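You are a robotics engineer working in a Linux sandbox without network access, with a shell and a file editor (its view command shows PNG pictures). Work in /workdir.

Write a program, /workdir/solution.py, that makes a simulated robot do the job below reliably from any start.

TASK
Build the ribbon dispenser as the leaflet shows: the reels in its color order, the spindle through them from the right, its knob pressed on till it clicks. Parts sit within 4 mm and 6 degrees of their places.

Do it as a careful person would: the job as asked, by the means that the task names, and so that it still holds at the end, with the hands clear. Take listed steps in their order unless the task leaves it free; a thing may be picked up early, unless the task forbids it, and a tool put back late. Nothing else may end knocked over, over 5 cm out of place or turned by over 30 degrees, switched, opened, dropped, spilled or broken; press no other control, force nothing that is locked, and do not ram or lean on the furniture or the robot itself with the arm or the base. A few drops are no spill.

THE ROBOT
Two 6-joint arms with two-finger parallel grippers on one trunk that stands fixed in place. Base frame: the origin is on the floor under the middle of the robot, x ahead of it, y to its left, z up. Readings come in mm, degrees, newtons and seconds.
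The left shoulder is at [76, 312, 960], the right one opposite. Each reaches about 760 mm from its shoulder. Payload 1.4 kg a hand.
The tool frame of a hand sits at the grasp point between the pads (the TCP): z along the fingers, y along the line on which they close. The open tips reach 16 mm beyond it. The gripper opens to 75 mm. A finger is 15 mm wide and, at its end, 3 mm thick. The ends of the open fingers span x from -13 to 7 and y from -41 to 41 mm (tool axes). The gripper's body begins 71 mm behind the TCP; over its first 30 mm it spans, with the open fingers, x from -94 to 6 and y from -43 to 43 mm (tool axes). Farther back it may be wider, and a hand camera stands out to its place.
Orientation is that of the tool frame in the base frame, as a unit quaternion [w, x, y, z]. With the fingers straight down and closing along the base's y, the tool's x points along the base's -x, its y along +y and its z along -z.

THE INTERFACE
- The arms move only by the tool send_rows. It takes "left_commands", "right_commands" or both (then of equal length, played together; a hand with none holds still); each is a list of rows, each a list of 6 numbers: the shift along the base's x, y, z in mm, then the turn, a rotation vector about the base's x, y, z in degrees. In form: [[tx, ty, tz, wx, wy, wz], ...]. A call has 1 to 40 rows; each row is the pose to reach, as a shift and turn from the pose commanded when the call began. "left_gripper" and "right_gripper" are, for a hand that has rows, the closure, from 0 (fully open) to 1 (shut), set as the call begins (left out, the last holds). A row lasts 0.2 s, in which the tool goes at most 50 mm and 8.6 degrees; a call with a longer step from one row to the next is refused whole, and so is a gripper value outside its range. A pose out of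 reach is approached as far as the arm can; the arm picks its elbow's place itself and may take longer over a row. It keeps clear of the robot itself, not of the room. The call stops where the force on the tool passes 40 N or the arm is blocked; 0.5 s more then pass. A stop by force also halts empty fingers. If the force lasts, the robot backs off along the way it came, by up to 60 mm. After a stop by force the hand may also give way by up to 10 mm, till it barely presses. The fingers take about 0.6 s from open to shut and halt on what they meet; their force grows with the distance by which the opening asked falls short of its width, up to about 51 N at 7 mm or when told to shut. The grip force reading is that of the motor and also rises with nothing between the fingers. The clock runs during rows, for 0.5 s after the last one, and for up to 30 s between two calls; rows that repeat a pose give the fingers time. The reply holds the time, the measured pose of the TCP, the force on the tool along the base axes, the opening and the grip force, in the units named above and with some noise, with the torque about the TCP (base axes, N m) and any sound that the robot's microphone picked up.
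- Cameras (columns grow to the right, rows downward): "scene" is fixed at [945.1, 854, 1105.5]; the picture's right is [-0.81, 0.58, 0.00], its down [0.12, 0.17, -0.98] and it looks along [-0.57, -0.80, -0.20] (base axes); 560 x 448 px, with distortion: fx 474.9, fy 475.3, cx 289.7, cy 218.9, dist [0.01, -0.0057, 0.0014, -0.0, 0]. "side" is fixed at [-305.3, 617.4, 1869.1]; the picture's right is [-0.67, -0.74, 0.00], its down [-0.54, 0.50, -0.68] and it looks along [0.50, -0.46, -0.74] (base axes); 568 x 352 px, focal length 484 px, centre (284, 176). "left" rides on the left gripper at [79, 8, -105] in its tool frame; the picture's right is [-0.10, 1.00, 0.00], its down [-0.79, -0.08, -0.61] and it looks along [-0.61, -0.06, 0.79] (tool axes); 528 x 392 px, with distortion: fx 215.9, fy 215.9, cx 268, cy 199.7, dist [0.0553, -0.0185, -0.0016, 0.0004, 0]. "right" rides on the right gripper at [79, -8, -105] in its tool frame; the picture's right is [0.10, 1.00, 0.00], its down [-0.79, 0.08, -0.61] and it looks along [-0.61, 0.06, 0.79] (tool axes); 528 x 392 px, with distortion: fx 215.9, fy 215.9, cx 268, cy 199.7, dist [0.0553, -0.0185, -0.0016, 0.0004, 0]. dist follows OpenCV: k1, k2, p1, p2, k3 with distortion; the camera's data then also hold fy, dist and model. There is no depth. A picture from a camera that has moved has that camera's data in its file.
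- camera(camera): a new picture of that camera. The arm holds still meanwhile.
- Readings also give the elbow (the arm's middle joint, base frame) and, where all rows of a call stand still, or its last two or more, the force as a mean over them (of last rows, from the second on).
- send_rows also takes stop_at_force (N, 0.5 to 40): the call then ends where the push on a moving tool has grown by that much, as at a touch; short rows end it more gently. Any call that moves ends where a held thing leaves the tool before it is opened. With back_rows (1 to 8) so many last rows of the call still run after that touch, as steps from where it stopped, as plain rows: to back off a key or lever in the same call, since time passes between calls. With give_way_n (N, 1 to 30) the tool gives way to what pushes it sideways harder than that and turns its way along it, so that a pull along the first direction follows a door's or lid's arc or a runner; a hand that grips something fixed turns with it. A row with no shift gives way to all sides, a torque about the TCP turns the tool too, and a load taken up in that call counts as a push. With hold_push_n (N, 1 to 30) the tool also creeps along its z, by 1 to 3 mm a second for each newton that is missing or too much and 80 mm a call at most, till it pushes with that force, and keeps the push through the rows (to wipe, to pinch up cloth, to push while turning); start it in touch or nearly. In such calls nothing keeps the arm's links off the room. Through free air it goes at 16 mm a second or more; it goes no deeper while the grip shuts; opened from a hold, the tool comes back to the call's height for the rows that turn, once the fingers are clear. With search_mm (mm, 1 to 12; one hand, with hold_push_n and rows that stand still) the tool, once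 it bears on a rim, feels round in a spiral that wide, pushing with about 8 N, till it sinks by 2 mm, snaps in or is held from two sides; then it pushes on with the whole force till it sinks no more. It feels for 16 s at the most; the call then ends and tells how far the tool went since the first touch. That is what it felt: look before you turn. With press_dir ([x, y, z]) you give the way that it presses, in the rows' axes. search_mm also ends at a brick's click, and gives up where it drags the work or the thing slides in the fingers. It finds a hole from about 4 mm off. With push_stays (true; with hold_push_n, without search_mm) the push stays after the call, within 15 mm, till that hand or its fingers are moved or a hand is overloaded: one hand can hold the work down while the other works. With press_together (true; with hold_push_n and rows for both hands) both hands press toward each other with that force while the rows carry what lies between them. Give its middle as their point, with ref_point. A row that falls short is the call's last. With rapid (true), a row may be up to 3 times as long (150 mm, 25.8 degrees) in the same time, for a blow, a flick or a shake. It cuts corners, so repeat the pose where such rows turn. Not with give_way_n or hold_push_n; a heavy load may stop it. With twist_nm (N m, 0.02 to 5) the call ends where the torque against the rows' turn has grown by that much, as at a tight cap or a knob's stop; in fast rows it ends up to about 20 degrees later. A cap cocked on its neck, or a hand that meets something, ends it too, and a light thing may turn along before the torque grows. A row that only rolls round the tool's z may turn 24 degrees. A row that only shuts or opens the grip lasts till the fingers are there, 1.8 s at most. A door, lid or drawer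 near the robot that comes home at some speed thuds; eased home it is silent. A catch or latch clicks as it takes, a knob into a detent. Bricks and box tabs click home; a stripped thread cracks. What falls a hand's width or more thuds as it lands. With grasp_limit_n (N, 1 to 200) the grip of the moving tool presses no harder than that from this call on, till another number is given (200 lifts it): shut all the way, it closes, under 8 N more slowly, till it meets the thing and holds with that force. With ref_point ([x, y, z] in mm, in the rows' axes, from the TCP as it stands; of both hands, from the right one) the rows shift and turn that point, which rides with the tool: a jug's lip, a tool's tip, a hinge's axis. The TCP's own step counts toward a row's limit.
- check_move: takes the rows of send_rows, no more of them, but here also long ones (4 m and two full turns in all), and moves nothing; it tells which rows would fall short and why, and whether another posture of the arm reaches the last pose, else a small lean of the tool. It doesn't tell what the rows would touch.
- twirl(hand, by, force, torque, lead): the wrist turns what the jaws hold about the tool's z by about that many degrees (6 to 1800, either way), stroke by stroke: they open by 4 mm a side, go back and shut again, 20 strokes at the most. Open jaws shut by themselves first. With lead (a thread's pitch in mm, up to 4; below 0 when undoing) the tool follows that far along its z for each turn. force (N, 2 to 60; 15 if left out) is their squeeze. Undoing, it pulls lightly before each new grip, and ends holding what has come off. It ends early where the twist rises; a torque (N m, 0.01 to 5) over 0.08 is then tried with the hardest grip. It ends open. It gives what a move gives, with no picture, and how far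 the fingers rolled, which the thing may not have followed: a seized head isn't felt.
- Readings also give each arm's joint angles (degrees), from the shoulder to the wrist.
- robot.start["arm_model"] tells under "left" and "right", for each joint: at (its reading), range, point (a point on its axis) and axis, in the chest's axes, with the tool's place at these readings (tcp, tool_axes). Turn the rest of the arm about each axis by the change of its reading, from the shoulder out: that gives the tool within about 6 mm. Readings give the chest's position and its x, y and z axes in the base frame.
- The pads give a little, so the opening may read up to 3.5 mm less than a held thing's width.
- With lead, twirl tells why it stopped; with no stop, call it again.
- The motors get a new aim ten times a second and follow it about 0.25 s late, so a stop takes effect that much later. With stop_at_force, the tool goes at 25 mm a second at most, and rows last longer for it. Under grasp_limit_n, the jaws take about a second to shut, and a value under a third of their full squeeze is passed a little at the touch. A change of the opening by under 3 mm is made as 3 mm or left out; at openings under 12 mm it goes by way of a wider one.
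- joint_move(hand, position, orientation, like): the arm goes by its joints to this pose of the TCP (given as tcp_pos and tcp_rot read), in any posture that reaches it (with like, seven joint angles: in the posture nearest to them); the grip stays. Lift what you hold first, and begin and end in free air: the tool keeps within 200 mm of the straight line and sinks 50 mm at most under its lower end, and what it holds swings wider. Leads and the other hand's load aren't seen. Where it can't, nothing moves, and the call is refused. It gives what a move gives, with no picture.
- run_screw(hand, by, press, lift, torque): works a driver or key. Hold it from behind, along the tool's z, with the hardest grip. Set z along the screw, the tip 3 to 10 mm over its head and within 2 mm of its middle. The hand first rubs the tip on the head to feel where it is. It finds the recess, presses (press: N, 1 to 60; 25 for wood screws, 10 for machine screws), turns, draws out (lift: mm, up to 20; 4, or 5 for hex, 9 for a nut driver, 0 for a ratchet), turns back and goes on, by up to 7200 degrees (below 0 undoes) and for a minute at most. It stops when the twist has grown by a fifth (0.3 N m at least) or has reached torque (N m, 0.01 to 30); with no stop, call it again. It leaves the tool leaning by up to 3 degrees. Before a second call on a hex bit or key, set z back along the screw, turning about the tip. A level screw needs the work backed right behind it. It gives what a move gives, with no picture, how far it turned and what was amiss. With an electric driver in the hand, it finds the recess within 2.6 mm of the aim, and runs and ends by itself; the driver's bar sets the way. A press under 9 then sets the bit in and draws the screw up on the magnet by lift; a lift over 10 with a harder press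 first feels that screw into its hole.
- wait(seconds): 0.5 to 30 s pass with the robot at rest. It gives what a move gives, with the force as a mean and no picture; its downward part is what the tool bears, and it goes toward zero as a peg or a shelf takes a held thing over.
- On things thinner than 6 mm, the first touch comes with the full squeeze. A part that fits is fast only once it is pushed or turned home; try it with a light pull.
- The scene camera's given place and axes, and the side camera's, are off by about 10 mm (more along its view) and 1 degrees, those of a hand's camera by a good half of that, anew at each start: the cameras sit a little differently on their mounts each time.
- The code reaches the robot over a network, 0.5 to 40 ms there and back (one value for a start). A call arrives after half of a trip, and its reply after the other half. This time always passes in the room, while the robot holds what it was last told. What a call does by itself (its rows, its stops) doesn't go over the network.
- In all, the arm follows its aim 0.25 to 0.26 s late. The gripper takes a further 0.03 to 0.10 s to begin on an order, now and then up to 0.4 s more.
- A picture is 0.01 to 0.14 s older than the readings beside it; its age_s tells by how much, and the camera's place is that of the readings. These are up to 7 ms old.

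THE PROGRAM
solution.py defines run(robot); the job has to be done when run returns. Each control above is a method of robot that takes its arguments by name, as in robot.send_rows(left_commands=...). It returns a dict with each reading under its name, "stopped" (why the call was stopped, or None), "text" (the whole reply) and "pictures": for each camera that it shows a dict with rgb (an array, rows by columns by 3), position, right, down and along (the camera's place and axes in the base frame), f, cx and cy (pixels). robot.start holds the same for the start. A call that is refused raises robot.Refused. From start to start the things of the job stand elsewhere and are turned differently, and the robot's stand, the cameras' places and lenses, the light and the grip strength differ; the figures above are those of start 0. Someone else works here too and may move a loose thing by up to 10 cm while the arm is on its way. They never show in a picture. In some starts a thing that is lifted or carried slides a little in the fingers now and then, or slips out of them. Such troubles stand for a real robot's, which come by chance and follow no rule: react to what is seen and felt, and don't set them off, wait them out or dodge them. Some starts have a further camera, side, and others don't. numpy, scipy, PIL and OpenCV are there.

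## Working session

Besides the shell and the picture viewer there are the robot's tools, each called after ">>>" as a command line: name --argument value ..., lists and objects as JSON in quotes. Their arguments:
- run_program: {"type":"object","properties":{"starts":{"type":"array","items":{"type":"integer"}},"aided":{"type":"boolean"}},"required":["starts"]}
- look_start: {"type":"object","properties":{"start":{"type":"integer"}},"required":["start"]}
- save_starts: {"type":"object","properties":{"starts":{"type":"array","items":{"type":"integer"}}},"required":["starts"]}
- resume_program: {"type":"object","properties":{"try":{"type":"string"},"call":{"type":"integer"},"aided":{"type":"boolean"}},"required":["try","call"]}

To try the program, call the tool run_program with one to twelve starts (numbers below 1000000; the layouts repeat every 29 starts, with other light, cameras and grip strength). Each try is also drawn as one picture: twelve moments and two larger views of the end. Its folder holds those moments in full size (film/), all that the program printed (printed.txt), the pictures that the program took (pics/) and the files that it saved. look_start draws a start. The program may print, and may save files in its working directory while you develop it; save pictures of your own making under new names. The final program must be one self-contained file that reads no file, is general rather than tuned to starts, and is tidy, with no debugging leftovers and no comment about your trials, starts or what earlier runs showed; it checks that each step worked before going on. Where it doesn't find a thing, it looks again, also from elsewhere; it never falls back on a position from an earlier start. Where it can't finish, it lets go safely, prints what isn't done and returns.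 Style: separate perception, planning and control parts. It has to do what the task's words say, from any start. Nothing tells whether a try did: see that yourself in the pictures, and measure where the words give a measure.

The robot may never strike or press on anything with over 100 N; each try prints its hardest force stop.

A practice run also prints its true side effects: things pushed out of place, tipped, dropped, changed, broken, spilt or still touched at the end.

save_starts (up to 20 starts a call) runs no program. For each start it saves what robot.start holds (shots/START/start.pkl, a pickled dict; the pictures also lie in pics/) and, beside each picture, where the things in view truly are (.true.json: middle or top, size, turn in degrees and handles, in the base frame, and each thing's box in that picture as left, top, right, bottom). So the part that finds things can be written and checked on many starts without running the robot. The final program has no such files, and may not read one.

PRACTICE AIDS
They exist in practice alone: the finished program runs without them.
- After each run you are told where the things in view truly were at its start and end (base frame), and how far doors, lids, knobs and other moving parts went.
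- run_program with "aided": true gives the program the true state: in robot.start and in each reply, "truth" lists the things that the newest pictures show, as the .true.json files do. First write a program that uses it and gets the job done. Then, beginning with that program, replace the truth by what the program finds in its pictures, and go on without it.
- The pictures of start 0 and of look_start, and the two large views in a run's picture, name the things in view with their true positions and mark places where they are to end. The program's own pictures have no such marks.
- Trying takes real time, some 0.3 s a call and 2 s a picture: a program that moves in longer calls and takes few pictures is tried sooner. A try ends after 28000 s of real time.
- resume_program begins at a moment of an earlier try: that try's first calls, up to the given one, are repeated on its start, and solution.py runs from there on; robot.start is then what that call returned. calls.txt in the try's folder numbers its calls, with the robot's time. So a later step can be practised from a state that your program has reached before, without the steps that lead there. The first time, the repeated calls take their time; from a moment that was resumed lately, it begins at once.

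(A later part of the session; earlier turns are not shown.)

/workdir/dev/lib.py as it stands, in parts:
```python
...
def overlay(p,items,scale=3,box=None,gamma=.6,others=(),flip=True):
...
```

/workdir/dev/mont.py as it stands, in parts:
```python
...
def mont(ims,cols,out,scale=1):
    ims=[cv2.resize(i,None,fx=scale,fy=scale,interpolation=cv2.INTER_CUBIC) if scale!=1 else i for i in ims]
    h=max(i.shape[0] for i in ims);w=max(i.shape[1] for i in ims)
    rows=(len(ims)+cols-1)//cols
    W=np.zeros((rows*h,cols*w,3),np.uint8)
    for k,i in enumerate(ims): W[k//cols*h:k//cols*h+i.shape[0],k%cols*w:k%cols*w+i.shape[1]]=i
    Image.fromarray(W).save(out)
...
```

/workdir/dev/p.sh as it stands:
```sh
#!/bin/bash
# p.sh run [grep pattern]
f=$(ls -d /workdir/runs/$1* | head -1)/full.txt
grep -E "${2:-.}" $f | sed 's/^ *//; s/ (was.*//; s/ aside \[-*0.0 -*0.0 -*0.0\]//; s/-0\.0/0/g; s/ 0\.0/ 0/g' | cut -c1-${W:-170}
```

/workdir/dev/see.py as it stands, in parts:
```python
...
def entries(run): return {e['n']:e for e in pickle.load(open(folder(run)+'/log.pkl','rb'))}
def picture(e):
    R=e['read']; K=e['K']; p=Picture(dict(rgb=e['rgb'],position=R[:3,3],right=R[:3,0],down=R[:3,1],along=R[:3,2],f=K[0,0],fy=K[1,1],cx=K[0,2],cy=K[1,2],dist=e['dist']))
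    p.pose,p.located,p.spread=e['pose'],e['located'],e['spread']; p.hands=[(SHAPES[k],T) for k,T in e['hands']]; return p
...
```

```bash
cd /workdir && dev/p.sh 036_start24 "top rail|PLAN|SEATED|way in|RAKE" | tail -50; cat dev/off.py dev/why.py
```

```text
[40] top rail NOT SURE
[40] PLAN right post: left w12 yaw-0 tilt50 mat to right w12 at [-60.0 160.0 48.0] cost 0  0.8s
[58] PLAN right post: right w12 yaw20 tilt50 direct cost 0  0.1s
right post: the right post does not find its way in
[225] PLAN right post: right w12 yaw-11 tilt50 direct cost 0  0s
right post: the right post does not find its way in
[363] PLAN right post: right w12 yaw-2 tilt49 direct cost 0  0.1s
right post: the right post does not find its way in
[496] PLAN right post: right w12 yaw-2 tilt50 direct cost 0  0.1s
[520] SEATED right post tips [0.1 0.2 0.3 0.1 0.1 0.3] turn [0.3 0 -0.1] base [0 0.3 -0.1]
[520] PLAN left post: left w12 yaw-0 tilt60 direct cost 2.0  0.1s
left post: the left post does not find its way in
[653] PLAN left post: left w12 yaw-1 tilt62 direct cost 0  0.1s
[704] SEATED left post tips [0.2 -0.1 0.4 0.2 -0.1 0.4] turn [0.1 0.1 0.2] base [-0.1 -0.5 -0.2]
[704] PLAN red reel: right w56 yaw17 tilt0 air to left w22 at [-100.0 47.8 99.4] cost 0.7  0.9s
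[731] PLAN red reel: left w22 yaw-77 tilt51 direct cost 0  0.1s
[749] SEATED red reel tips [0.1 0.4 -0.6] turn [-0.2 0 -0.3] base [0.0 -0.3 -0.2]
[749] PLAN yellow reel: left w56 yaw-2 tilt0 air to right w22 at [-100.0 254.3 125.9] cost 0.7  1.1s
[773] PLAN yellow reel: right w22 yaw79 tilt50 direct cost 0  0.1s
[798] SEATED yellow reel tips [0.2 0.2 -0.4] turn [-0.5 0 0] base [0.3 -0.2 -0.1]
[798] PLAN blue reel: right w56 yaw8 tilt0 air to left w22 at [-100.0 184.8 133.6] cost 0.9  2.6s
[827] PLAN blue reel: left w22 yaw-48 tilt33 air to right w22 at [-100.0 144.6 117.9] cost 0  0.5s
[843] PLAN blue reel: right w22 yaw104 tilt70 direct cost 0  0.1s
[861] SEATED blue reel tips [-0.2 0.6 -0.3] turn [-0.3 0 -0.6] base [0.4 -0.2 -0.2]
[861] PLAN pink reel: left w56 yaw-69 tilt0 air to right w22 at [-100.0 228.3 108.3] cost 0.7  0.9s
[887] PLAN pink reel: right w22 yaw73 tilt39 direct cost 0  0.1s
[906] SEATED pink reel tips [-0.1 -0.1 -0.8] turn [-0.5 0 0] base [0.4 -0.1 -0.2]
[906] PLAN green reel: left w56 yaw-88 tilt15 air to right w22 at [-100.0 64.2 97.7] cost 1.1  0.8s
[933] PLAN green reel: right w22 yaw60 tilt57 direct cost 0  0s
[952] SEATED green reel tips [-0.3 0 -0.1] turn [-0.2 0 -0.2] base [0.3 -0.3 -0.1]
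[960] PLAN spindle: right w24 yaw-0 tilt6 direct cost 0  0.1s
[1000] NOT SEEN SEATED spindle tips [1.4 0.3 0.4] turn [0.0 0 -0.3] base [0.1 -0.1 0]
[1015] PLAN knob: right w24 yaw-72 tilt0 mat to left w24 at [-100.0 120.0 10.0] cost 0.6  3.2s
[1034] PLAN knob: left w24 yaw20 tilt45 direct cost 1.7  0.3s
[1081] SEATED knob tips [-0.4 -0.9 -0.3] turn [0.4 0 0] base [0.4 -0.5 -0.1]
[1087] top rail at [-193.9 17.7 3.1]
[1093] top rail moved [-12.2 -39.8 -16.1 7.9 9.1 173.6]
top rail: the top rail can't be reached
top rail: the top rail can't be reached
top rail: the top rail can't be reached
top rail: the top rail can't be reached
top rail: the top rail can't be reached
top rail: the top rail can't be reached
top rail: the top rail can't be reached
top rail: the top rail can't be reached
GIVEUP the top rail is not fitted
from see import *
class NoRobot:
    def __init__(s): s.start=pickle.load(open('/workdir/shots/0/start.pkl','rb')); s.n=0
def offline(run,name,n=None):
    b=Builder(NoRobot()); restore(b,folder(run)+f'/state_{name}.pkl')
    if n:
        E=entries(run)
        for k in sorted(E):
            if k<=n:
                a=[a for a in b.rig.arms if a.name==E[k]['arm']][0]; a.q,a.way,a.opening=E[k]['q'],E[k]['way'],E[k]['opening']
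        for p in [b.kit.base]+b.kit.parts: p.lies=E[n]['parts'][p.name]
    return b
def hold(b,part,arm): part.in_hand=inverse(arm.tool())@part.lies; part.holder=arm; arm.load=part
from plan import *
def setup(s,name):
    rig,kit,pl=world(s)
    for part in kit.parts:
        if part.name.startswith(name): return rig,kit,pl,part
        part.lies=kit.home(part); part.seated=True
def report(tr,tag,ways_of,T,opening,grasps):
    gs=[g._replace(tool=a@g.tool) for g in grasps for a in tr.kind.symmetries]; tools=T@np.array([g.tool for g in gs]); ways=ways_of(tools)
    for arm in tr.arms:
        room=arm.model.room(ways).min(1); ok=np.flatnonzero(room>0)
        if not len(ok): print('  ',tag,arm.name,'room max %.1f'%room.max()); continue
        cl=np.min([clearance(arm_bodies(arm,arm.model.joints_for(ways[ok,k]),np.array([opening(gs[i]) for i in ok])),tr.obstacles[arm]) for k in range(ways.shape[1])],0)
        best=np.argsort(-np.minimum(room[ok]/2,cl))[:3]
        print('  ',tag,arm.name,len(ok),' ; '.join('%s w%d r%.0f c%.1f'%(desc(tools[ok[i]]),gs[ok[i]].width,room[ok[i]],cl[i]) for i in best))
if __name__=='__main__':
  for s in map(int,sys.argv[2:]):
    rig,kit,pl,part=setup(s,sys.argv[1]); tr=Transfer(pl,part)
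    print(s,'board',-origin(rig.arms[0].model.stand)[:2].round(),'yaw %.0f'%-rotvec(rig.arms[0].model.stand)[2],'part',origin(part.lies).round(),rotvec(part.lies).round())
    report(tr,'take',lambda t:np.stack([t,backed(t,STAND_OFF),shifted(t,tr.way_out())],1),part.lies,open_width,part.kind.grasps)
    report(tr,'seat',tr.seat_way,kit.home(part),lambda g:g.width+4,[g for g in part.kind.grasps if g.final])
```

```bash
cd /workdir && cat src/o_scouting.py src/p_handling.py src/r_building.py src/n_moving.py
```

```text
class Scout:
    """Carries the cameras to where they find the board and the parts."""

    # Tool poses of the first look round: x, y, z, yaw, tilt and roll for the left arm, mirrored for the right.
    SURVEY = ((340, 280, 1000, 0, 15, 0), (400, 300, 960, 10, 30, 25), (400, 200, 930, -15, 35, 0), (420, 130, 920, -40, 35, 0),
              (430, 150, 920, 0, 45, 0), (430, 230, 930, -20, 10, -40), (430, 260, 930, -20, 10, 45), (400, 300, 930, -60, 30, 0),
              (400, 380, 960, 0, 20, 0))
    # Places on the board that a search goes round.
    PLACES = np.array([(x, y, 0) for x in (-120, 20, 150) for y in (-380, -240, -90, 90, 240, 360)], float)

    def __init__(self, mover, watch):
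        self.mover, self.watch, self.planner = mover, watch, mover.planner
        self.rig, self.kit = watch.rig, watch.kit

    def survey(self):
        """Finds the board, and in the same pictures all the parts that they show well."""
        for arm in self.rig.arms:
            arm.jump(self.planner.rest(arm))
        sights = []
        for arm in self.rig.arms:
            sights.append([])
            for x, y, z, yaw, tilt, roll in self.SURVEY:
                arm.swing([joints_for(arm.side, aimed([x, y * arm.side, z], yaw * arm.side, tilt, roll * arm.side))[0]])
                sights[-1].append(self.rig.sight(arm))
            arm.swing([self.planner.rest(arm)])
        self.watch.calibrate(sights)
        pictures = [sight.picture for own in sights for sight in own]
        kit = self.kit
        for part in [kit.base, kit.rail] + kit.posts + kit.reels + [kit.spindle, kit.knob]:
            self.watch.search(part, pictures)
        kit.knob.doubtful = kit.rail.doubtful = True
        if all(post.lies is not None for post in kit.posts):
            kit.posts[0].lies, kit.posts[1].lies = sorted((post.lies for post in kit.posts), key=lambda T: T[1, 3])

    def pictures_of(self, points, count, *without):
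        """Close pictures of some points from unlike sides, by whichever free arm is nearer."""
        pictures = []
        free = sorted((arm for arm in self.rig.arms if not arm.load), key=lambda arm: norm(apply(arm.model.stand, [60, 300 * arm.side, 960]) - points.mean(0)))
        for _ in range(count):
            for arm in free:
                if not self.rig.other(arm).load:
                    with suppress(Setback):
                        self.mover.park(self.rig.other(arm))
                if self.mover.to_view(arm, points, self.kit.things(*without), [origin(p.pose) for p in pictures], 55):
                    pictures.append(self.watch.look(arm))
                    break
        return pictures

    def inspect(self, part):
        """Looks at a part closely from two sides, and finds it anew in those pictures."""
        pictures = self.pictures_of(apply(part.lies, part.shape.sketch), 2, part)
        if pictures and part is not self.kit.base and self.kit.guided(part) and self.watch.follow(part, pictures) is Seen.THERE:
            return True
        return bool(pictures) and self.watch.search(part, pictures, close=True)

    def review(self):
        """Looks the dispenser over; a part that is not seen in its seat, nor at a closer look, no longer counts as seated."""
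        kit = self.kit
        pictures = self.pictures_of(apply(kit.base.lies, FRAME.sketch), 2, kit.base, *kit.parts)
        self.watch.follow(kit.base, pictures)
        for part in [part for part in kit.parts if part.seated]:
            if self.watch.follow(part, pictures) is Seen.GONE or not kit.in_seat(part):
                part.seated = self.inspect(part) and kit.in_seat(part)
                part.doubtful = not part.seated

    def inspect_held(self, part):
        """Looks at a held part with the other hand's camera; tells whether it is found in the fingers."""
        arm = part.holder
        other, pictures = self.rig.other(arm), [self.watch.look(arm)]
        hiding = self.kit.things(part) + [body[:2] for body in arm_bodies(arm, arm.q, arm.opening)]
        for _ in range(2):
            if self.mover.to_view(other, apply(part.pose, part.shape.sketch), hiding, [origin(p.pose) for p in pictures], 30):
                pictures.append(self.watch.look(other))
        return self.watch.follow(part, pictures) is Seen.THERE

    def find(self, part, last_seen=None):
        """Looks for a part round where it was last seen, then all over the board."""
        start = np.zeros(3) if last_seen is None else origin(last_seen) * [1, 1, 0]
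        places = self.PLACES[np.argsort(norm(self.PLACES - start))]
        pictures = []
        for place in ([] if last_seen is None else [start]) + list(places):
            part.lies = None
            pictures = pictures[-3:] + self.pictures_of(place + circle(70, 10, 8), 1, part)
            if pictures and self.watch.search(part, pictures) and self.inspect(part):
                return
        part.lies = None
        raise GiveUp(f"the {part.name} is not found")
class Handler:
    """Takes parts, passes them from hand to hand and lays them down."""

    def __init__(self, mover, watch):
        self.mover, self.watch, self.planner = mover, watch, mover.planner
        self.rig, self.kit = watch.rig, watch.kit

    def _see(self, part, arm, tool):
        """Checks in a new picture that the part is where a pose of the tool, given in the part's frame, was planned for."""
        planned, pictures = part.pose, [self.watch.look(arm)]
        if self.watch.follow(part, pictures) is Seen.GONE:
            if part.holder and not pictures[0].located:
                raise Setback(f"the {part.name} is not seen in the other hand")
            if not part.holder and not part.seated and not self.watch.search(part, pictures):
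                part.doubtful = True
                raise Setback(f"the {part.name} is not where it was")
        if not part.holder:
            part.lies = part.kind.nearest(part.lies, planned)
        change = difference(part.pose @ tool, planned @ tool)
        if norm(change[:3]) > 9 or norm(change[3:]) > 12:
            part.doubtful = not part.holder
            raise Setback(f"the {part.name} is {norm(change[:3]):.0f} mm and {norm(change[3:]):.0f} degrees from where it was")

    def grasp(self, part, arm, grasp, alone=True):
        """Closes a hand on a part, where it lies or as the other hand holds it."""
        if abs(arm.opening - open_width(grasp)) > 3:
            arm.grip(open_width(grasp))
        self.mover.travel(arm, arm.model.joints_for(backed(part.pose @ grasp.tool, STAND_OFF)), alone)
        self._see(part, arm, grasp.tool)
        arm.line(part.pose @ grasp.tool)
        self._see(part, arm, grasp.tool)
        tool = part.pose @ grasp.tool
        arm.settle(tool, [(0, 0, 8)], tolerances(tool, (1.8, 1.5, 1.5), (2.5, 3, 2.5)), 4)
        T = part.pose
        arm.grip(0, part.kind.squeeze)
        if not -4.5 < arm.opening - grasp.width < 3:
            part.doubtful = not part.holder
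            raise Setback(f"the fingers stand {arm.opening:.0f} mm apart on the {part.name}")
        if part.holder:
            self.let_go(part)
        arm.load, part.holder, part.grasp, part.seated = part, arm, grasp, False
        part.in_hand = squared(inverse(arm.tool()) @ T, grasp)

    def let_go(self, part):
        arm = part.holder
        self.mover.open_hand(arm, open_width(part.grasp, 16))
        part.lies, part.holder, arm.load = part.pose, None, None
        self.mover.draw_back(arm)

    def measure_hold(self, part):
        if self.watch.follow(part, [self.watch.look(part.holder)]) is Seen.GONE:
            part.doubtful = True
            raise Setback(f"the {part.name} is not seen in the hand")

    def pick(self, part, hold, way_out):
        self.grasp(part, hold.arm, hold.grasp)
        hold.arm.line(shifted(hold.arm.tool(), way_out), free=False)
        self.measure_hold(part)

    def hand_over(self, part, taker, station):
        giver = part.holder
        self.mover.travel(giver, giver.model.joints_for(station @ inverse(part.in_hand)))
        self.measure_hold(part)
        self.grasp(part, taker.arm, taker.grasp, alone=False)
        self.measure_hold(part)

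    def lay_down(self, part, station):
        arm = part.holder
        self.mover.travel(arm, arm.model.joints_for(shifted(station, LIFT * EZ) @ inverse(part.in_hand)))
        self.watch.follow(part, [self.watch.look(arm)])
        arm.line(shifted(station, 0.5 * EZ) @ inverse(part.in_hand), free=False)
        self.let_go(part)
        part.doubtful = self.watch.follow(part, [self.watch.look(arm)]) is not Seen.THERE

    def rake(self, part):
        """Draws a part that no grasp reaches nearer with the shut fingertips."""
        stroke, arm, start, end = Raking(self.planner, part).plan()
        arm.grip(0, 10)
        self.mover.travel(arm, arm.model.joints_for(shifted(start, LIFT * EZ)))
        self._see(part, arm, inverse(part.lies) @ start)
        arm.line(start)
        arm.settle(start, [(0, 0, 16)], tolerances(np.eye(4), (2.5, 2.5, 1.2), (3, 3, 3)), 3)
        part.lies, part.doubtful = stroke.after, True
        arm.line(end, step=5, free=False)
        arm.line(shifted(arm.tool(), 1.5 * LIFT * EZ - 8 * stroke.way), free=False)

    def put_aside(self, part):
        """Lays a part on the mat, if it is held."""
        if part.holder:
            transfer = Transfer(self.planner, part)
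            self.lay_down(part, transfer.spot_aside(transfer.present_hold()))
            part.doubtful = True


def squared(in_hand, grasp):
    """A part's pose in the hand once the pads have centred it and lie on it."""
    closing, middle = grasp.tool[:3, 1], origin(grasp.tool)
    centre = apply(in_hand, middle)
    return pose(centre * [1, 0, 1], turn_onto(in_hand[:3, :3] @ closing, EY) @ in_hand[:3, :3]) @ pose(-middle)
class Builder:
    """Goes through the leaflet's steps."""

    ATTEMPTS = 8

    def __init__(self, robot):
        self.rig, self.kit = Rig(robot), Kit()
        self.planner, self.watch = Planner(self.rig, self.kit), Watch(self.rig, self.kit)
        self.mover = Mover(self.planner)
        self.scout, self.handler = Scout(self.mover, self.watch), Handler(self.mover, self.watch)
        self.seater = Seater(self.handler)

    def bring(self, part):
        """Takes the part, changes the hold until one suits its seat, and seats it."""
        for changes in range(6):
            self.refresh(part)
            if part.seated:
                return
            transfer = Transfer(self.planner, part)
            try:
                hold, change = transfer.plan(changes)
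            except OutOfReach:
                self.handler.rake(part)
                continue
            if not part.holder:
                self.handler.pick(part, hold, transfer.way_out())
            if change is None:
                self.seater.seat(part)
            elif change.in_air:
                self.handler.hand_over(part, change.taker, change.station)
            else:
                self.handler.lay_down(part, change.station)
        if not part.seated:
            raise Setback(f"the {part.name} comes no nearer its seat")

    def recover(self):
        """After a setback: notes what the hands still hold, and takes them into free air."""
        kit = self.kit
        for arm in self.rig.arms:
            part = arm.load
            if part and arm.opening < part.grasp.width - 4.5:
                part.lies, part.doubtful, part.holder, arm.load = part.pose, True, None, None
            elif part and part.seated:
                self.handler.let_go(part)
            elif part and kit.guided(part):
                arm.line(shifted(arm.tool(), Transfer(self.planner, part).way_out()), free=False)
            if not arm.load and arm.opening < 70:
                self.mover.open_hand(arm, arm.opening + 30)
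            if self.planner.gauge(arm)(arm.q[None])[0] < 8:
                self.mover.draw_back(arm)

    def refresh(self, part):
        """Makes sure of where the base and the part are."""
        if part.holder and part.doubtful and not self.scout.inspect_held(part):
            self.handler.put_aside(part)
        for thing in (self.kit.base, part):
            if not thing.holder and (thing.lies is None or thing.doubtful and not self.scout.inspect(thing)):
                self.scout.find(thing, thing.lies)
            thing.doubtful = False
        part.seated |= not part.holder and self.kit.in_seat(part) and (part is not self.kit.knob or self.rig.clicked)

    def fit(self, part):
        for attempt in range(self.ATTEMPTS):
            try:
                if attempt:
                    self.recover()
                return self.bring(part)
            except Setback as setback:
                print(f"{part.name}: {setback}")
        raise GiveUp(f"the {part.name} is not fitted")

    def build(self):
        """Posts and reels are looked over once more before the spindle locks them in, and everything at the end."""
        kit = self.kit
        self.scout.survey()
        for part in kit.posts + kit.reels:
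            self.fit(part)
        self.scout.review()
        for part in kit.parts:
            self.fit(part)
        self.scout.review()

    def withdraw(self):
        """Lays down whatever is still held and takes both hands clear."""
        steps = [self.recover] + [partial(self.handler.put_aside, part) for part in self.kit.parts]
        for step in steps + [partial(self.mover.travel, arm, self.planner.rest(arm)) for arm in self.rig.arms]:
            try:
                step()
            except Setback as setback:
                print(f"while withdrawing: {setback}")


def run(robot):
    builder = Builder(robot)
    try:
        builder.build()
    except (GiveUp, Setback) as reason:
        print(f"Giving up: {reason}.")
    builder.withdraw()
    missing = [part.name for part in builder.kit.parts if not part.seated]
    print(f"Not done: {', '.join(missing)}." if missing else "The ribbon dispenser is built.")
class Mover:
    """Moves the arms through free air."""

    def __init__(self, planner):
        self.planner, self.rig = planner, planner.rig

    def travel(self, arm, q, alone=True):
        """Takes an arm to these joint angles; alone, the other arm is parked first if it is in the way."""
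        other = self.rig.other(arm)
        if alone and clearance(arm_bodies(arm, q[None], arm.opening, arm.load), self.planner.other_arm(arm, 50))[0] < FAR:
            self.park(other)
        way = self.planner.route(arm, q)
        if way is None and alone:
            self.park(other)
            way = self.planner.route(arm, q)
        if way is None:
            raise Setback(f"no clear way is found for the {arm.name} arm")
        arm.swing(way)

    def park(self, arm):
        rest = self.planner.rest(arm)
        if abs(arm.q - rest).max() > 3:
            self.travel(arm, rest, alone=False)

    def to_view(self, arm, points, hiding, beside=(), downward=40, later=()):
        """Takes an arm to where its camera sees these points well, while the other stays; tells whether it got there."""
        for q in itertools.islice(self.planner.viewpoints(arm, points, hiding, beside, downward, later), 6):
            way = self.planner.route(arm, q)
            if way is not None:
                arm.swing(way)
                return True
        return False

    def open_hand(self, arm, widest):
        """Opens the fingers as far toward the widest as there is room."""
        openings = np.arange(arm.opening + 5, max(widest, arm.opening + 5) + 1, 2.0)
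        obstacles = self.planner.obstacles(arm, arm.load) + self.planner.other_arm(arm, 0)
        gaps = clearance(hand_bodies(np.array([arm.tool()] * len(openings)), openings)[:2], obstacles)
        arm.relax()
        arm.grip(openings[max(np.sum(np.minimum.accumulate(gaps) > 3) - 1, 0)])

    def draw_back(self, arm, distance=STAND_OFF):
        """Takes the tool away from what it is near, along the clearest of a few straight lines."""
        tool = arm.tool()
        ways = unit([-tool[:3, 2], EZ - 2 * tool[:3, 2], EZ - tool[:3, 2] / 2, EZ, arm.side * EY, -EX])
        obstacles = self.planner.obstacles(arm) + self.planner.other_arm(arm, 0)
        costs = 0.3 * np.arange(len(ways))
        for k, way in enumerate(ways):
            tools = shifted(tool, np.outer(np.linspace(0.15, 1, 6) * distance, way))
            gaps = clearance(arm_bodies(arm, arm.model.joints_for(tools), arm.opening, arm.load), obstacles)
            costs[k] += np.maximum(4 - gaps, 0).mean() + 100 * (arm.model.room(tools).min() < min(0.5, arm.model.room(tool) - 0.3))
        arm.line(shifted(tool, distance * ways[np.argmin(costs)]), free=False)
```

```bash
cd /workdir && cat src/g_search.py src/g_watch.py; dev/p.sh 036_start24 "." | tail -22 | head -12
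```

```text
def agreement(shape, T, pictures, others):
    """How well the pictures' colours agree with a shape at a pose (-1 to 1), and how much of it they show."""
    points, normals = apply(T, shape.skin - 0.8 * shape.normal), shape.normal @ T[:3, :3].T
    total = seen = 0
    for picture in pictures:
        facing = (unit(origin(picture.pose) - points) * normals).sum(1)
        rows = np.flatnonzero(facing > 0.25)
        rows = rows[in_sight(picture, points[rows] + 2.5 * normals[rows], others)]
        says = AFFINITY[shape.colour[rows], picture.lookup(picture.colours, picture.project(points[rows]))]
        total += facing[rows] @ np.where(shape.colour[rows] == COLOURS.index("grey"), np.maximum(says, -0.3), says)
        seen += facing[rows].sum()
    return total / max(seen, 1), seen / len(points)


def shows_enough(shape, seen):
    """Whether so much of a shape's skin is enough to judge by."""
    return seen > min(0.035, 1200 / (len(shape.skin) * shape.skin_step ** 2))


class Search:
    """Looks for one kind of part among the pixels that no known thing explains, in whatever pose it lies."""

    FIELD = np.mgrid[-200:320:7, -520:480:7, 0:1].reshape(3, -1).T.astype(float)
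    LEVELS = (-3, 8, 18, 35, 55)
    RIM = [(Shape([(box(x, y, [TABLE_TOP, 0]), "wood")], skin_step=60), np.eye(4)) for s in (1, -1) for x, y in
           [([154 * s, 160 * s], [y, y + 120]) for y in range(-420, 420, 120)] + [([x, x + 80], [414 * s, 420 * s]) for x in range(-160, 160, 80)]]

    def __init__(self, kind, pictures, known):
        self.kind, self.pictures, self.known = kind, pictures, known
        self.random = np.random.default_rng(len(pictures))
        shape = kind.shape
        main, rest = np.flatnonzero(shape.colour == kind.colour), np.flatnonzero(shape.colour != kind.colour)
        self.rows = np.r_[self.random.permutation(main)[:70], self.random.permutation(rest)[:50]]
        self.layer = (shape.colour[self.rows] != kind.colour).astype(int)
        self.marked = shape.skin[main]
        self.evidence = [self._evidence(picture) for picture in pictures]

    def _evidence(self, picture):
        """What each pixel says for the part's colour and for grey. Known things and wide areas of one colour say nothing."""
        free = ~picture.covered(self.known + picture.hands + self.RIM)
        layers = []
        for colour, size in ((self.kind.colour, norm(self.marked.std(0))), (COLOURS.index("grey"), 15)):
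            says = (AFFINITY[colour][picture.colours] * free).astype(np.float32)
            around = cv2.blur(cv2.blur((says > 0).astype(np.float32), (int(3 * size),) * 2), (int(3 * size),) * 2)
            layers.append(np.where(says > 0, says * np.clip(2 - 2.5 * around, 0, 1), says))
        return np.dstack(layers + [free.astype(np.float32)])

    def _shown(self, k, points):
        """The evidence of one picture at points of the board frame, and whether it has any."""
        picture = self.pictures[k]
        local = apply(inverse(picture.pose), points)
        uv = picture.pixels(local)
        inside = picture.inside(uv) & (norm(local[..., :2]) < 1.7 * local[..., 2]) & (local[..., 2] < 600)
        return picture.lookup(self.evidence[k], uv) * inside[..., None]

    def seeds(self):
        """Points of space that have the part's colour in most of the pictures that show them."""
        points = np.vstack([self.FIELD + z * EZ for z in self.LEVELS])
        points = points[(LEAFLET.distance(points) > 0) & ((points[:, 2] < 20) | (abs(points[:, :2]) < MAT_HALF).all(1))]
        evidence = sum(self._shown(k, points) for k in range(len(self.pictures)))
        share = evidence[:, 0] / (evidence[:, 2] + 1.5)
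        best = np.argsort(-share)[:1500]
        return points[best[share[best] > max(0.1, 0.4 * share.max())]]

    def scores(self, poses):
        shape = self.kind.shape
        points = apply(poses, (shape.skin - 0.8 * shape.normal)[self.rows])
        normals = shape.normal[self.rows] @ np.swapaxes(poses[:, :3, :3], 1, 2)
        total = np.zeros(len(poses))
        for k, picture in enumerate(self.pictures):
            rows = np.flatnonzero(self._shown(k, points[:, ::20])[..., 2].any(1))
            says = self._shown(k, points[rows])[:, np.arange(len(self.rows)), self.layer]
            total[rows] += (np.maximum((unit(origin(picture.pose) - points[rows]) * normals[rows]).sum(-1), 0) * says).sum(1)
        floor = np.where((abs(points[..., :2]) < MAT_HALF + 6).all(-1), 0, TABLE_TOP)
        lowest = (points[..., 2] - floor).min(1)
        unlikely = np.clip(np.maximum(-lowest - 1, (lowest - 3) / 20) / 10, 0, 0.5) + (LEAFLET.distance(origin(poses)) < -10)
        return total - abs(total) * unlikely

    def guesses(self, seeds, count=2500):
        random, rests = self.random, self.kind.rests
        poses = turn(EZ, random.uniform(0, 360, count)) @ rests[random.integers(len(rests), size=count)]
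        loose = random.random((count, 1)) < 0.3
        poses = nudged(poses, random.normal(size=(count, 6)) * [0, 0, 0, 15, 15, 0] * loose)
        marks = apply(poses, self.marked[random.integers(len(self.marked), size=(count, 1))])[:, 0]
        return shifted(poses, (seeds[random.integers(len(seeds), size=count)] - marks) * np.where(loose, 1, [1, 1, 0]))

    def candidates(self):
        """A few unlike poses that explain the colours best."""
        seeds = self.seeds()
        if not len(seeds):
            return []
        poses = self.guesses(seeds)
        scores = self.scores(poses)
        poses = self._varied(poses[np.argsort(-scores)[:900]], 32, 0.4)
        lever = 60 / self.kind.shape.radius
        for size in (7, 5, 4, 3.5, 3, 2, 1.5, 1):
            steps = self.random.normal(size=(len(poses), 30, 6)) * size * [1, 1, 0.5, lever, lever, lever]
            steps *= self.random.random(steps.shape) < 0.6
            steps[:, 0] = 0
            if size == 4:
                steps = np.outer(np.arange(0, 360, 3), np.r_[0 * EZ, EZ]) + 0 * steps[:, :1]
            tries = nudged(poses[:, None], steps)
            scores = self.scores(tries.reshape(-1, 4, 4)).reshape(len(poses), -1)
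            poses = self._varied(tries[np.arange(len(poses)), scores.argmax(1)][np.argsort(-scores.max(1))], 10 + int(3 * size), 0.05)
        return self._varied(poses, 10, 0.3)

    def _varied(self, poses, count, share):
        """The first of some poses that differ by a share of the part's size; no one place may take many of them."""
        shape, kept = self.kind.shape, []
        most = count // 2 if shape.radius > 50 else count // 5
        for T in poses:
            near = [other for other in kept if norm(apply(other, shape.middle) - apply(T, shape.middle)) < 2.5 * min(shape.radius, 40)]
            if len(kept) < count and len(near) < most and all(apart(self.kind, T, other) > share * min(shape.radius, 40) for other in near):
                kept.append(T)
        return np.array(kept)

    def best(self, last_seen=None, close=False):
        """The pose that colours and edges both bear out best, or None. Close pictures of the part have to show it plainly."""
        found = []
        for T in list(self.candidates()) + ([] if last_seen is None else [last_seen]):
            pictures = nearest_pictures(self.pictures, self.kind.shape, T, self.known)
            found += findings(self.kind, T, pictures, self.known) if pictures else []
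        if not found:
            return None
        best = most_likely(found)
        starts = [best.pose @ pose(step) for step in np.vstack([np.eye(3), -np.eye(3)]) * 5]
        for T in starts + [best.pose @ turn(axis, 90) for axis in (EX, EY, -EX) if self.kind is KNOB_KIND]:
            found += findings(self.kind, T, best.pictures, self.known, (2, 1.2, 0.7))
        best = most_likely(found)
        if not best.sure or best.support < 0.42 or best.seen < 0.05 or close and (best.seen < 0.11 * len(self.pictures) or best.colours < 0.3):
            return None
        T = facing(self.kind, best.pose, self.pictures, self.known)
        return most_likely(findings(self.kind, T, best.pictures, self.known, (1.2, 0.7))).pose


class Finding:
    """A part's fit under one belief, and how well the pictures bear it out. A likelier belief gets a head start."""

    def __init__(self, kind, T, pictures, others, prior, head_start=0.0, blurs=(3, 2, 1.2, 0.7)):
        fit = Fit(kind.shape, T, pictures, others, prior, blurs)
        self.pose, self.pictures, self.support = fit.pose, pictures, fit.support
        self.colours, self.seen = agreement(kind.shape, fit.pose, pictures, others)
        self.worth = (self.colours + 2 * self.support) * self.seen ** 0.1 + head_start
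        self.sure = shows_enough(kind.shape, self.seen) and (self.colours > 0.2 and self.support > 0.35 or self.colours > 0 and self.support > 0.55)


def most_likely(found):
    return max(found, key=lambda finding: finding.worth)


def unmoved(kind, axes=np.eye(3), scale=1):
    """The belief that a part is within a millimetre of where it was."""
    return stiffness(np.repeat([1, 57 / kind.shape.radius], 3) * scale, axes)


def base_findings(kind, T, pictures, others, blurs=(3, 2, 1.2, 0.7)):
    """Fits of the base, which always stands level: shifted freely, and about where it was."""
    start = pose(origin(T) * [1, 1, 0], frame(EZ, T[:3, 1]))
    return [Finding(kind, start, pictures, others, stiffness([shift, shift, 0.05, 0.05, 0.05, yaw]), head_start, blurs)
            for shift, yaw, head_start in ((5, 5, 0), (0.8, 0.3, 0.1))]


def findings(kind, T, pictures, others, blurs=(3, 2, 1.2, 0.7)):
    """Fits of a part that no hand holds: in any pose near T, and resting level."""
    if kind in (BASE_KIND, FRAME_KIND):
        return base_findings(kind, T, pictures, others, blurs)
    free, level = Finding(kind, T, pictures, others, stiffness([5, 5, 2, 5, 5, 8]), 0, blurs), stiffness([5, 5, 0.05, 0.05, 0.05, 8])
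    head_start = 0.15 if len(pictures) > 1 else 0.3
    return [free] + [Finding(kind, rest, pictures, others, level, head_start, blurs) for rest in rests_near(kind, free.pose)]


def seat_findings(kind, T, home, way_in, pictures, others):
    """Fits of a part that its seat guides: at home, and slid back along its way in."""
    home = kind.nearest(home, T)
    sliding = unmoved(kind)
    sliding[:3, :3] -= 0.95 * np.outer(way_in, way_in)
    slid = Finding(kind, shifted(home, way_in * min(way_in @ (origin(T) - origin(home)), 0)), pictures, others, sliding, 0.25)
    return [Finding(kind, home, pictures, others, unmoved(kind, scale=0.7), 0.3)] + [slid] * bool(way_in @ (origin(slid.pose) - origin(home)) < 0)


def held_finding(kind, T, tool, pictures, others):
    """The likeliest fit of a held part, which may have slid or turned between the pads. One picture alone is easily misread."""
    slid, lead = stiffness([4, 1.5, 4, 3, 8, 3], tool), 0.03 if len(pictures) > 1 else max(0.2, 8 / kind.shape.radius)
    steady = Finding(kind, T, pictures, others, unmoved(kind, tool, [1, 0.7, 1, 0.7, 1, 0.7]), 0.07 + lead)
    best = most_likely([steady, Finding(kind, T, pictures, others, slid)])
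    slides = [pose(step * axis) for axis in (EX, EZ) for step in (-4, 4)] + [turn(EY, angle * 50 / max(kind.shape.radius, 50)) for angle in (-7, 7)]
    for _ in range(4):
        starts = tool @ np.array(slides) @ inverse(tool) @ best.pose
        other = most_likely([Finding(kind, start, pictures, others, slid, blurs=(2, 1.2, 0.7)) for start in starts])
        if other.worth < best.worth + lead * best.sure:
            break
        best = other
    return best


def hole_contrast(T, pictures, others, depth, radius):
    """How much darker the middle of a face across a part's z is than a ring round it; None if no picture shows it."""
    normal = T[:3, 2] * np.sign(depth)
    middle, ring = (apply(T, circle(r, depth, 8)) for r in (1.2, radius))
    contrasts = []
    for picture in pictures:
        if unit(origin(picture.pose) - middle[0]) @ normal > 0.35 and in_sight(picture, middle + 3 * normal, others).all():
            dark, light = (np.median(picture.sample(picture.smooth, picture.project(points)[None]).mean(2)) + 5 for points in (middle, ring))
            contrasts.append(np.log(light / dark))
    return np.median(contrasts) if contrasts else None


def facing(kind, T, pictures, others):
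    """Of two poses with nearly the same outline, the right one: by the knob's hole, and as the posts stand in their holders."""
    if kind is KNOB_KIND:
        pictures = nearest_pictures(pictures, KNOB, T, others)
        ends = [hole_contrast(T, pictures, others, depth, 7.5) for depth in (-10, 10)]
        votes = [0 if contrast is None else contrast - 0.15 for contrast in ends]
        return T @ turn(EX, 180) if votes[1] > votes[0] else T
    if kind is POST_KIND and T[2, 2] > 0.7 and T[1, 1] < 0:
        return T @ turn(EZ, 180)
    return T


def apart(kind, A, B):
    """How far the farthest corner of a part lies from where it would at the other pose."""
    corners = kind.shape.corners[::1 + len(kind.shape.corners) // 24]
    return norm(apply(kind.nearest(A, B), corners) - apply(B, corners)).max()


def nearest_pictures(pictures, shape, T, others, count=5):
    """The pictures that show a thing largest."""
    points = apply(T, shape.sketch)
    worth = np.array([in_sight(p, points, others).mean() / norm(origin(p.pose) - points.mean(0)) ** 2 for p in pictures])
    return [pictures[k] for k in np.argsort(-worth)[:count] if worth[k] > 0]


def rests_near(kind, T):
    """The poses near T in which a part would rest level on the mat or on the table beside it."""
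    floor = 0 if (abs(apply(T, kind.shape.middle)[:2]) < MAT_HALF + 8).all() else TABLE_TOP
    rests = []
    if kind is SPINDLE_KIND and abs(origin(T) - origin(SPINDLE_ON_RESTS))[[0, 2]].max() < 6 and abs(T[1, 2]) > 0.99:
        return [pose([*T[:2, 3], SPINDLE_ON_RESTS[2, 3]], turn_onto(T[:3, 2], T[:3, 2] * [1, 1, 0]) @ T[:3, :3])]
    for rest in kind.rests:
        alike = T @ kind.symmetries
        up = (alike[:, :3, :3] @ rest[2, :3])[np.argmax(alike[:, 2, :3] @ rest[2, :3])]
        if kind.round:
            axis = T[:3, 2] * [1, 1, 0] if abs(rest[2, 2]) < 0.5 else 0 * EZ
            level = turn_onto(T[:3, 2], unit(axis) + EZ * rest[2, 2] * (1 if axis.any() else np.sign(T[2, 2] * rest[2, 2])))
        else:
            level = turn_onto(up, EZ)
        lever = kind.shape.radius * (0.4 if kind is KNOB_KIND else 1)
        if np.radians(norm(rotvec(level))) * lever < 14 and abs(T[2, 3] - rest[2, 3] - floor) < 6:
            rests.append(pose([*T[:2, 3], rest[2, 3] + floor], level @ T[:3, :3]))
    return rests
class Seen(Enum):
    THERE = "about where it was"
    HIDDEN = "too little in view to tell"
    GONE = "not where it was"


class Watch:
    """Takes pictures, and keeps what is known of the arms and of the kit in step with them."""

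    def __init__(self, rig, kit):
        self.rig, self.kit = rig, kit

    def calibrate(self, sights):
        """Finds the board and each arm's errors from the first sights, a list for each arm."""
        models = [arm.model for arm in self.rig.arms]
        costs = [model.calibrate(own) for model, own in zip(models, sights)]
        if min(len(model.samples) for model in models) < 3:
            raise GiveUp("the mat's grid is not found")
        for model, own, shift in zip(models, sights, agree_on_squares(models, costs)):
            model.shift_board(shift)
            for q, way, picture in own:
                picture.pose = shifted(picture.pose, shift) if picture.located else model.camera(q, way)
                picture.hands = hand_shapes(picture.pose @ inverse(model.mount), 75, False)

    def look(self, arm):
        sight = self.rig.sight(arm)
        picture, other = sight.picture, self.rig.other(arm)
        locate(picture, arm.model.camera(sight.q, sight.way))
        if picture.located:
            arm.model.learn(sight)
        picture.hands = hand_shapes(arm.tool(), arm.opening, False) + [body[:2] for body in arm_bodies(other, other.q, other.opening)]
        return picture

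    def search(self, part, pictures, close=False):
        """Looks for a part that no hand holds anywhere in the pictures; tells whether it is found."""
        T = Search(part.kind, pictures, self.kit.things(part)).best(part.lies, close)
        if T is not None:
            self.kit.put(part, T if part.lies is None or part is not self.kit.base else part.kind.nearest(T, part.lies))
        return T is not None

    def _lying(self, part, kind, pictures, others):
        """The likeliest fit of a part that no hand holds, near where it was."""
        kit, T = self.kit, part.lies
        found = findings(kind, T, pictures, others)
        if part is not kit.base:
            found.append(Finding(kind, T, pictures, others, unmoved(kind), 0.1 if len(pictures) > 1 else 0.2))
            found += seat_findings(kind, T, kit.home(part), kit.way_in(part), pictures, others) if kit.guided(part) else []
        if not most_likely(found).sure or part is kit.base and most_likely(found).support < 0.6:
            found += [finding for step in (EX, -EX, EY, -EY) for finding in findings(kind, shifted(T, 6 * step), pictures, others)]
        return most_likely(found)

    def follow(self, part, pictures):
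        """Brings a part's pose up to date, in the hand if it is held. The base is seen together with its posts once they stand."""
        kit, T = self.kit, part.pose
        framed = part is kit.base and all(post.seated for post in kit.posts)
        kind, others = (FRAME_KIND, kit.things(part, *kit.posts)) if framed else (part.kind, kit.things(part))
        if not shows_enough(kind.shape, agreement(kind.shape, T, pictures, others)[1]):
            return Seen.HIDDEN
        best = held_finding(kind, T, part.holder.tool(), pictures, others) if part.holder else self._lying(part, kind, pictures, others)
        if not best.sure:
            return Seen.GONE
        if part.holder:
            part.in_hand = inverse(part.holder.tool()) @ kind.nearest(best.pose, T)
        else:
            kit.put(part, kind.nearest(best.pose, T))
        return Seen.THERE
[1046] knob held moved [0 0 1.1 -1.6 4.0 0]
[1052] measured tips [-0.5 30.9 -1.2] turn [1.3 0 1.7] base [0.4 -0.2 0.1]
[1061] grasped, opening 22.4
[1064] aimed in 2, J1, hover 5.5 tips [0.0 11.0 0.4] turn [0.4 0 0.1]
[1065] measured tips [3.2 16.0 0.5] turn [0.2 0 -0.3] base [0 0 0]
[1065] aimed in 0, J1, hover 5.0 tips [0.0 11.0 0.5] turn [0.2 0 -0.3]
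[1066] line -> tips [-1.0 1.8 -0.2] turn [0 0 -0.1] F [-2.1 1.4 1.0]
[1072] heard: snap
[1081] SEATED knob tips [-0.4 -0.9 -0.3] turn [0.4 0 0] base [0.4 -0.5 -0.1]
== saved 8 call 1081 t 1782 real 1328
[1087] top rail at [-193.9 17.7 3.1]
[1093] top rail moved [-12.2 -39.8 -16.1 7.9 9.1 173.6]
```

```bash
cd /workdir && cat dev/see.py; S=330 C=4 python3 dev/see.py 036_start24 top 0 26 28 36 38 1087 1090 1093 2>&1 | tail -3
```

```text
"""usage: see.py run part r call call ... : crops round a part with the fitted outlines"""
from drive import *
from crop import crop
KIT=Kit(); BY={p.name:p for p in [KIT.base]+KIT.parts}
def folder(run): return sorted(glob.glob(f'/workdir/runs/{run}*'))[0]
def entries(run): return {e['n']:e for e in pickle.load(open(folder(run)+'/log.pkl','rb'))}
def picture(e):
    R=e['read']; K=e['K']; p=Picture(dict(rgb=e['rgb'],position=R[:3,3],right=R[:3,0],down=R[:3,1],along=R[:3,2],f=K[0,0],fy=K[1,1],cx=K[0,2],cy=K[1,2],dist=e['dist']))
    p.pose,p.located,p.spread=e['pose'],e['located'],e['spread']; p.hands=[(SHAPES[k],T) for k,T in e['hands']]; return p
def name_of(s): return [n for n in BY if n.startswith(s)][0]
if __name__=='__main__':
    E=entries(sys.argv[1]); names=[name_of(s) for s in sys.argv[2].split(',')]; r=float(sys.argv[3]); ims=[]; size=int(os.environ.get('S',300))
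    for n in sys.argv[4:]:
        e=E[int(n)]; p=picture(e); T=e['parts'][names[0]]
        items=[(BY[k].shape,e['parts'][k]) for k in names if e['parts'][k] is not None]*(not os.environ.get('RAW'))+(p.hands[:2] if os.environ.get('F') else [])
        at=apply(T,eval(os.environ.get('AT','[0,0,0]')))
        ims.append(lab(crop(p,at,r,size,items) if r else overlay(p,items,1),n))
    mont(ims,int(os.environ.get('C',4)),'/workdir/view/a.png')
    e=E[int(n)]; p=picture(e); T=e['parts'][names[0]]
      ~^^^^^^^^
KeyError: 26
```

```bash
cd /workdir && cat > dev/t.py <<'E'
from off import *
E=entries('036_start24'); print(sorted(E)[:3],sorted(E)[-8:])
ims=[]
for n in sorted(E)[-4:]:
    e=E[n]; p=picture(e); T=e['parts']['top rail']
    ims.append(lab(overlay(p,[(BY['top rail'].shape,T)] if T is not None else [],1),n))
mont(ims,2,'/workdir/view/a.png')
E
python3 dev/t.py; ls runs/036_start24/pics | head -30
```

```text
[44, 46, 50] [1057, 1059, 1065, 1080, 1081, 1087, 1090, 1093]
000_left.json
000_left.png
000_right.json
000_right.png
000_scene.json
000_scene.png
000_side.json
000_side.png
004_left.json
004_left.png
007_left.json
007_left.png
009_left.json
009_left.png
012_left.json
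012_left.png
014_left.json
014_left.png
017_left.json
017_left.png
020_left.json
020_left.png
023_left.json
023_left.png
025_left.json
025_left.png
029_right.json
029_right.png
032_right.json
032_right.png
```

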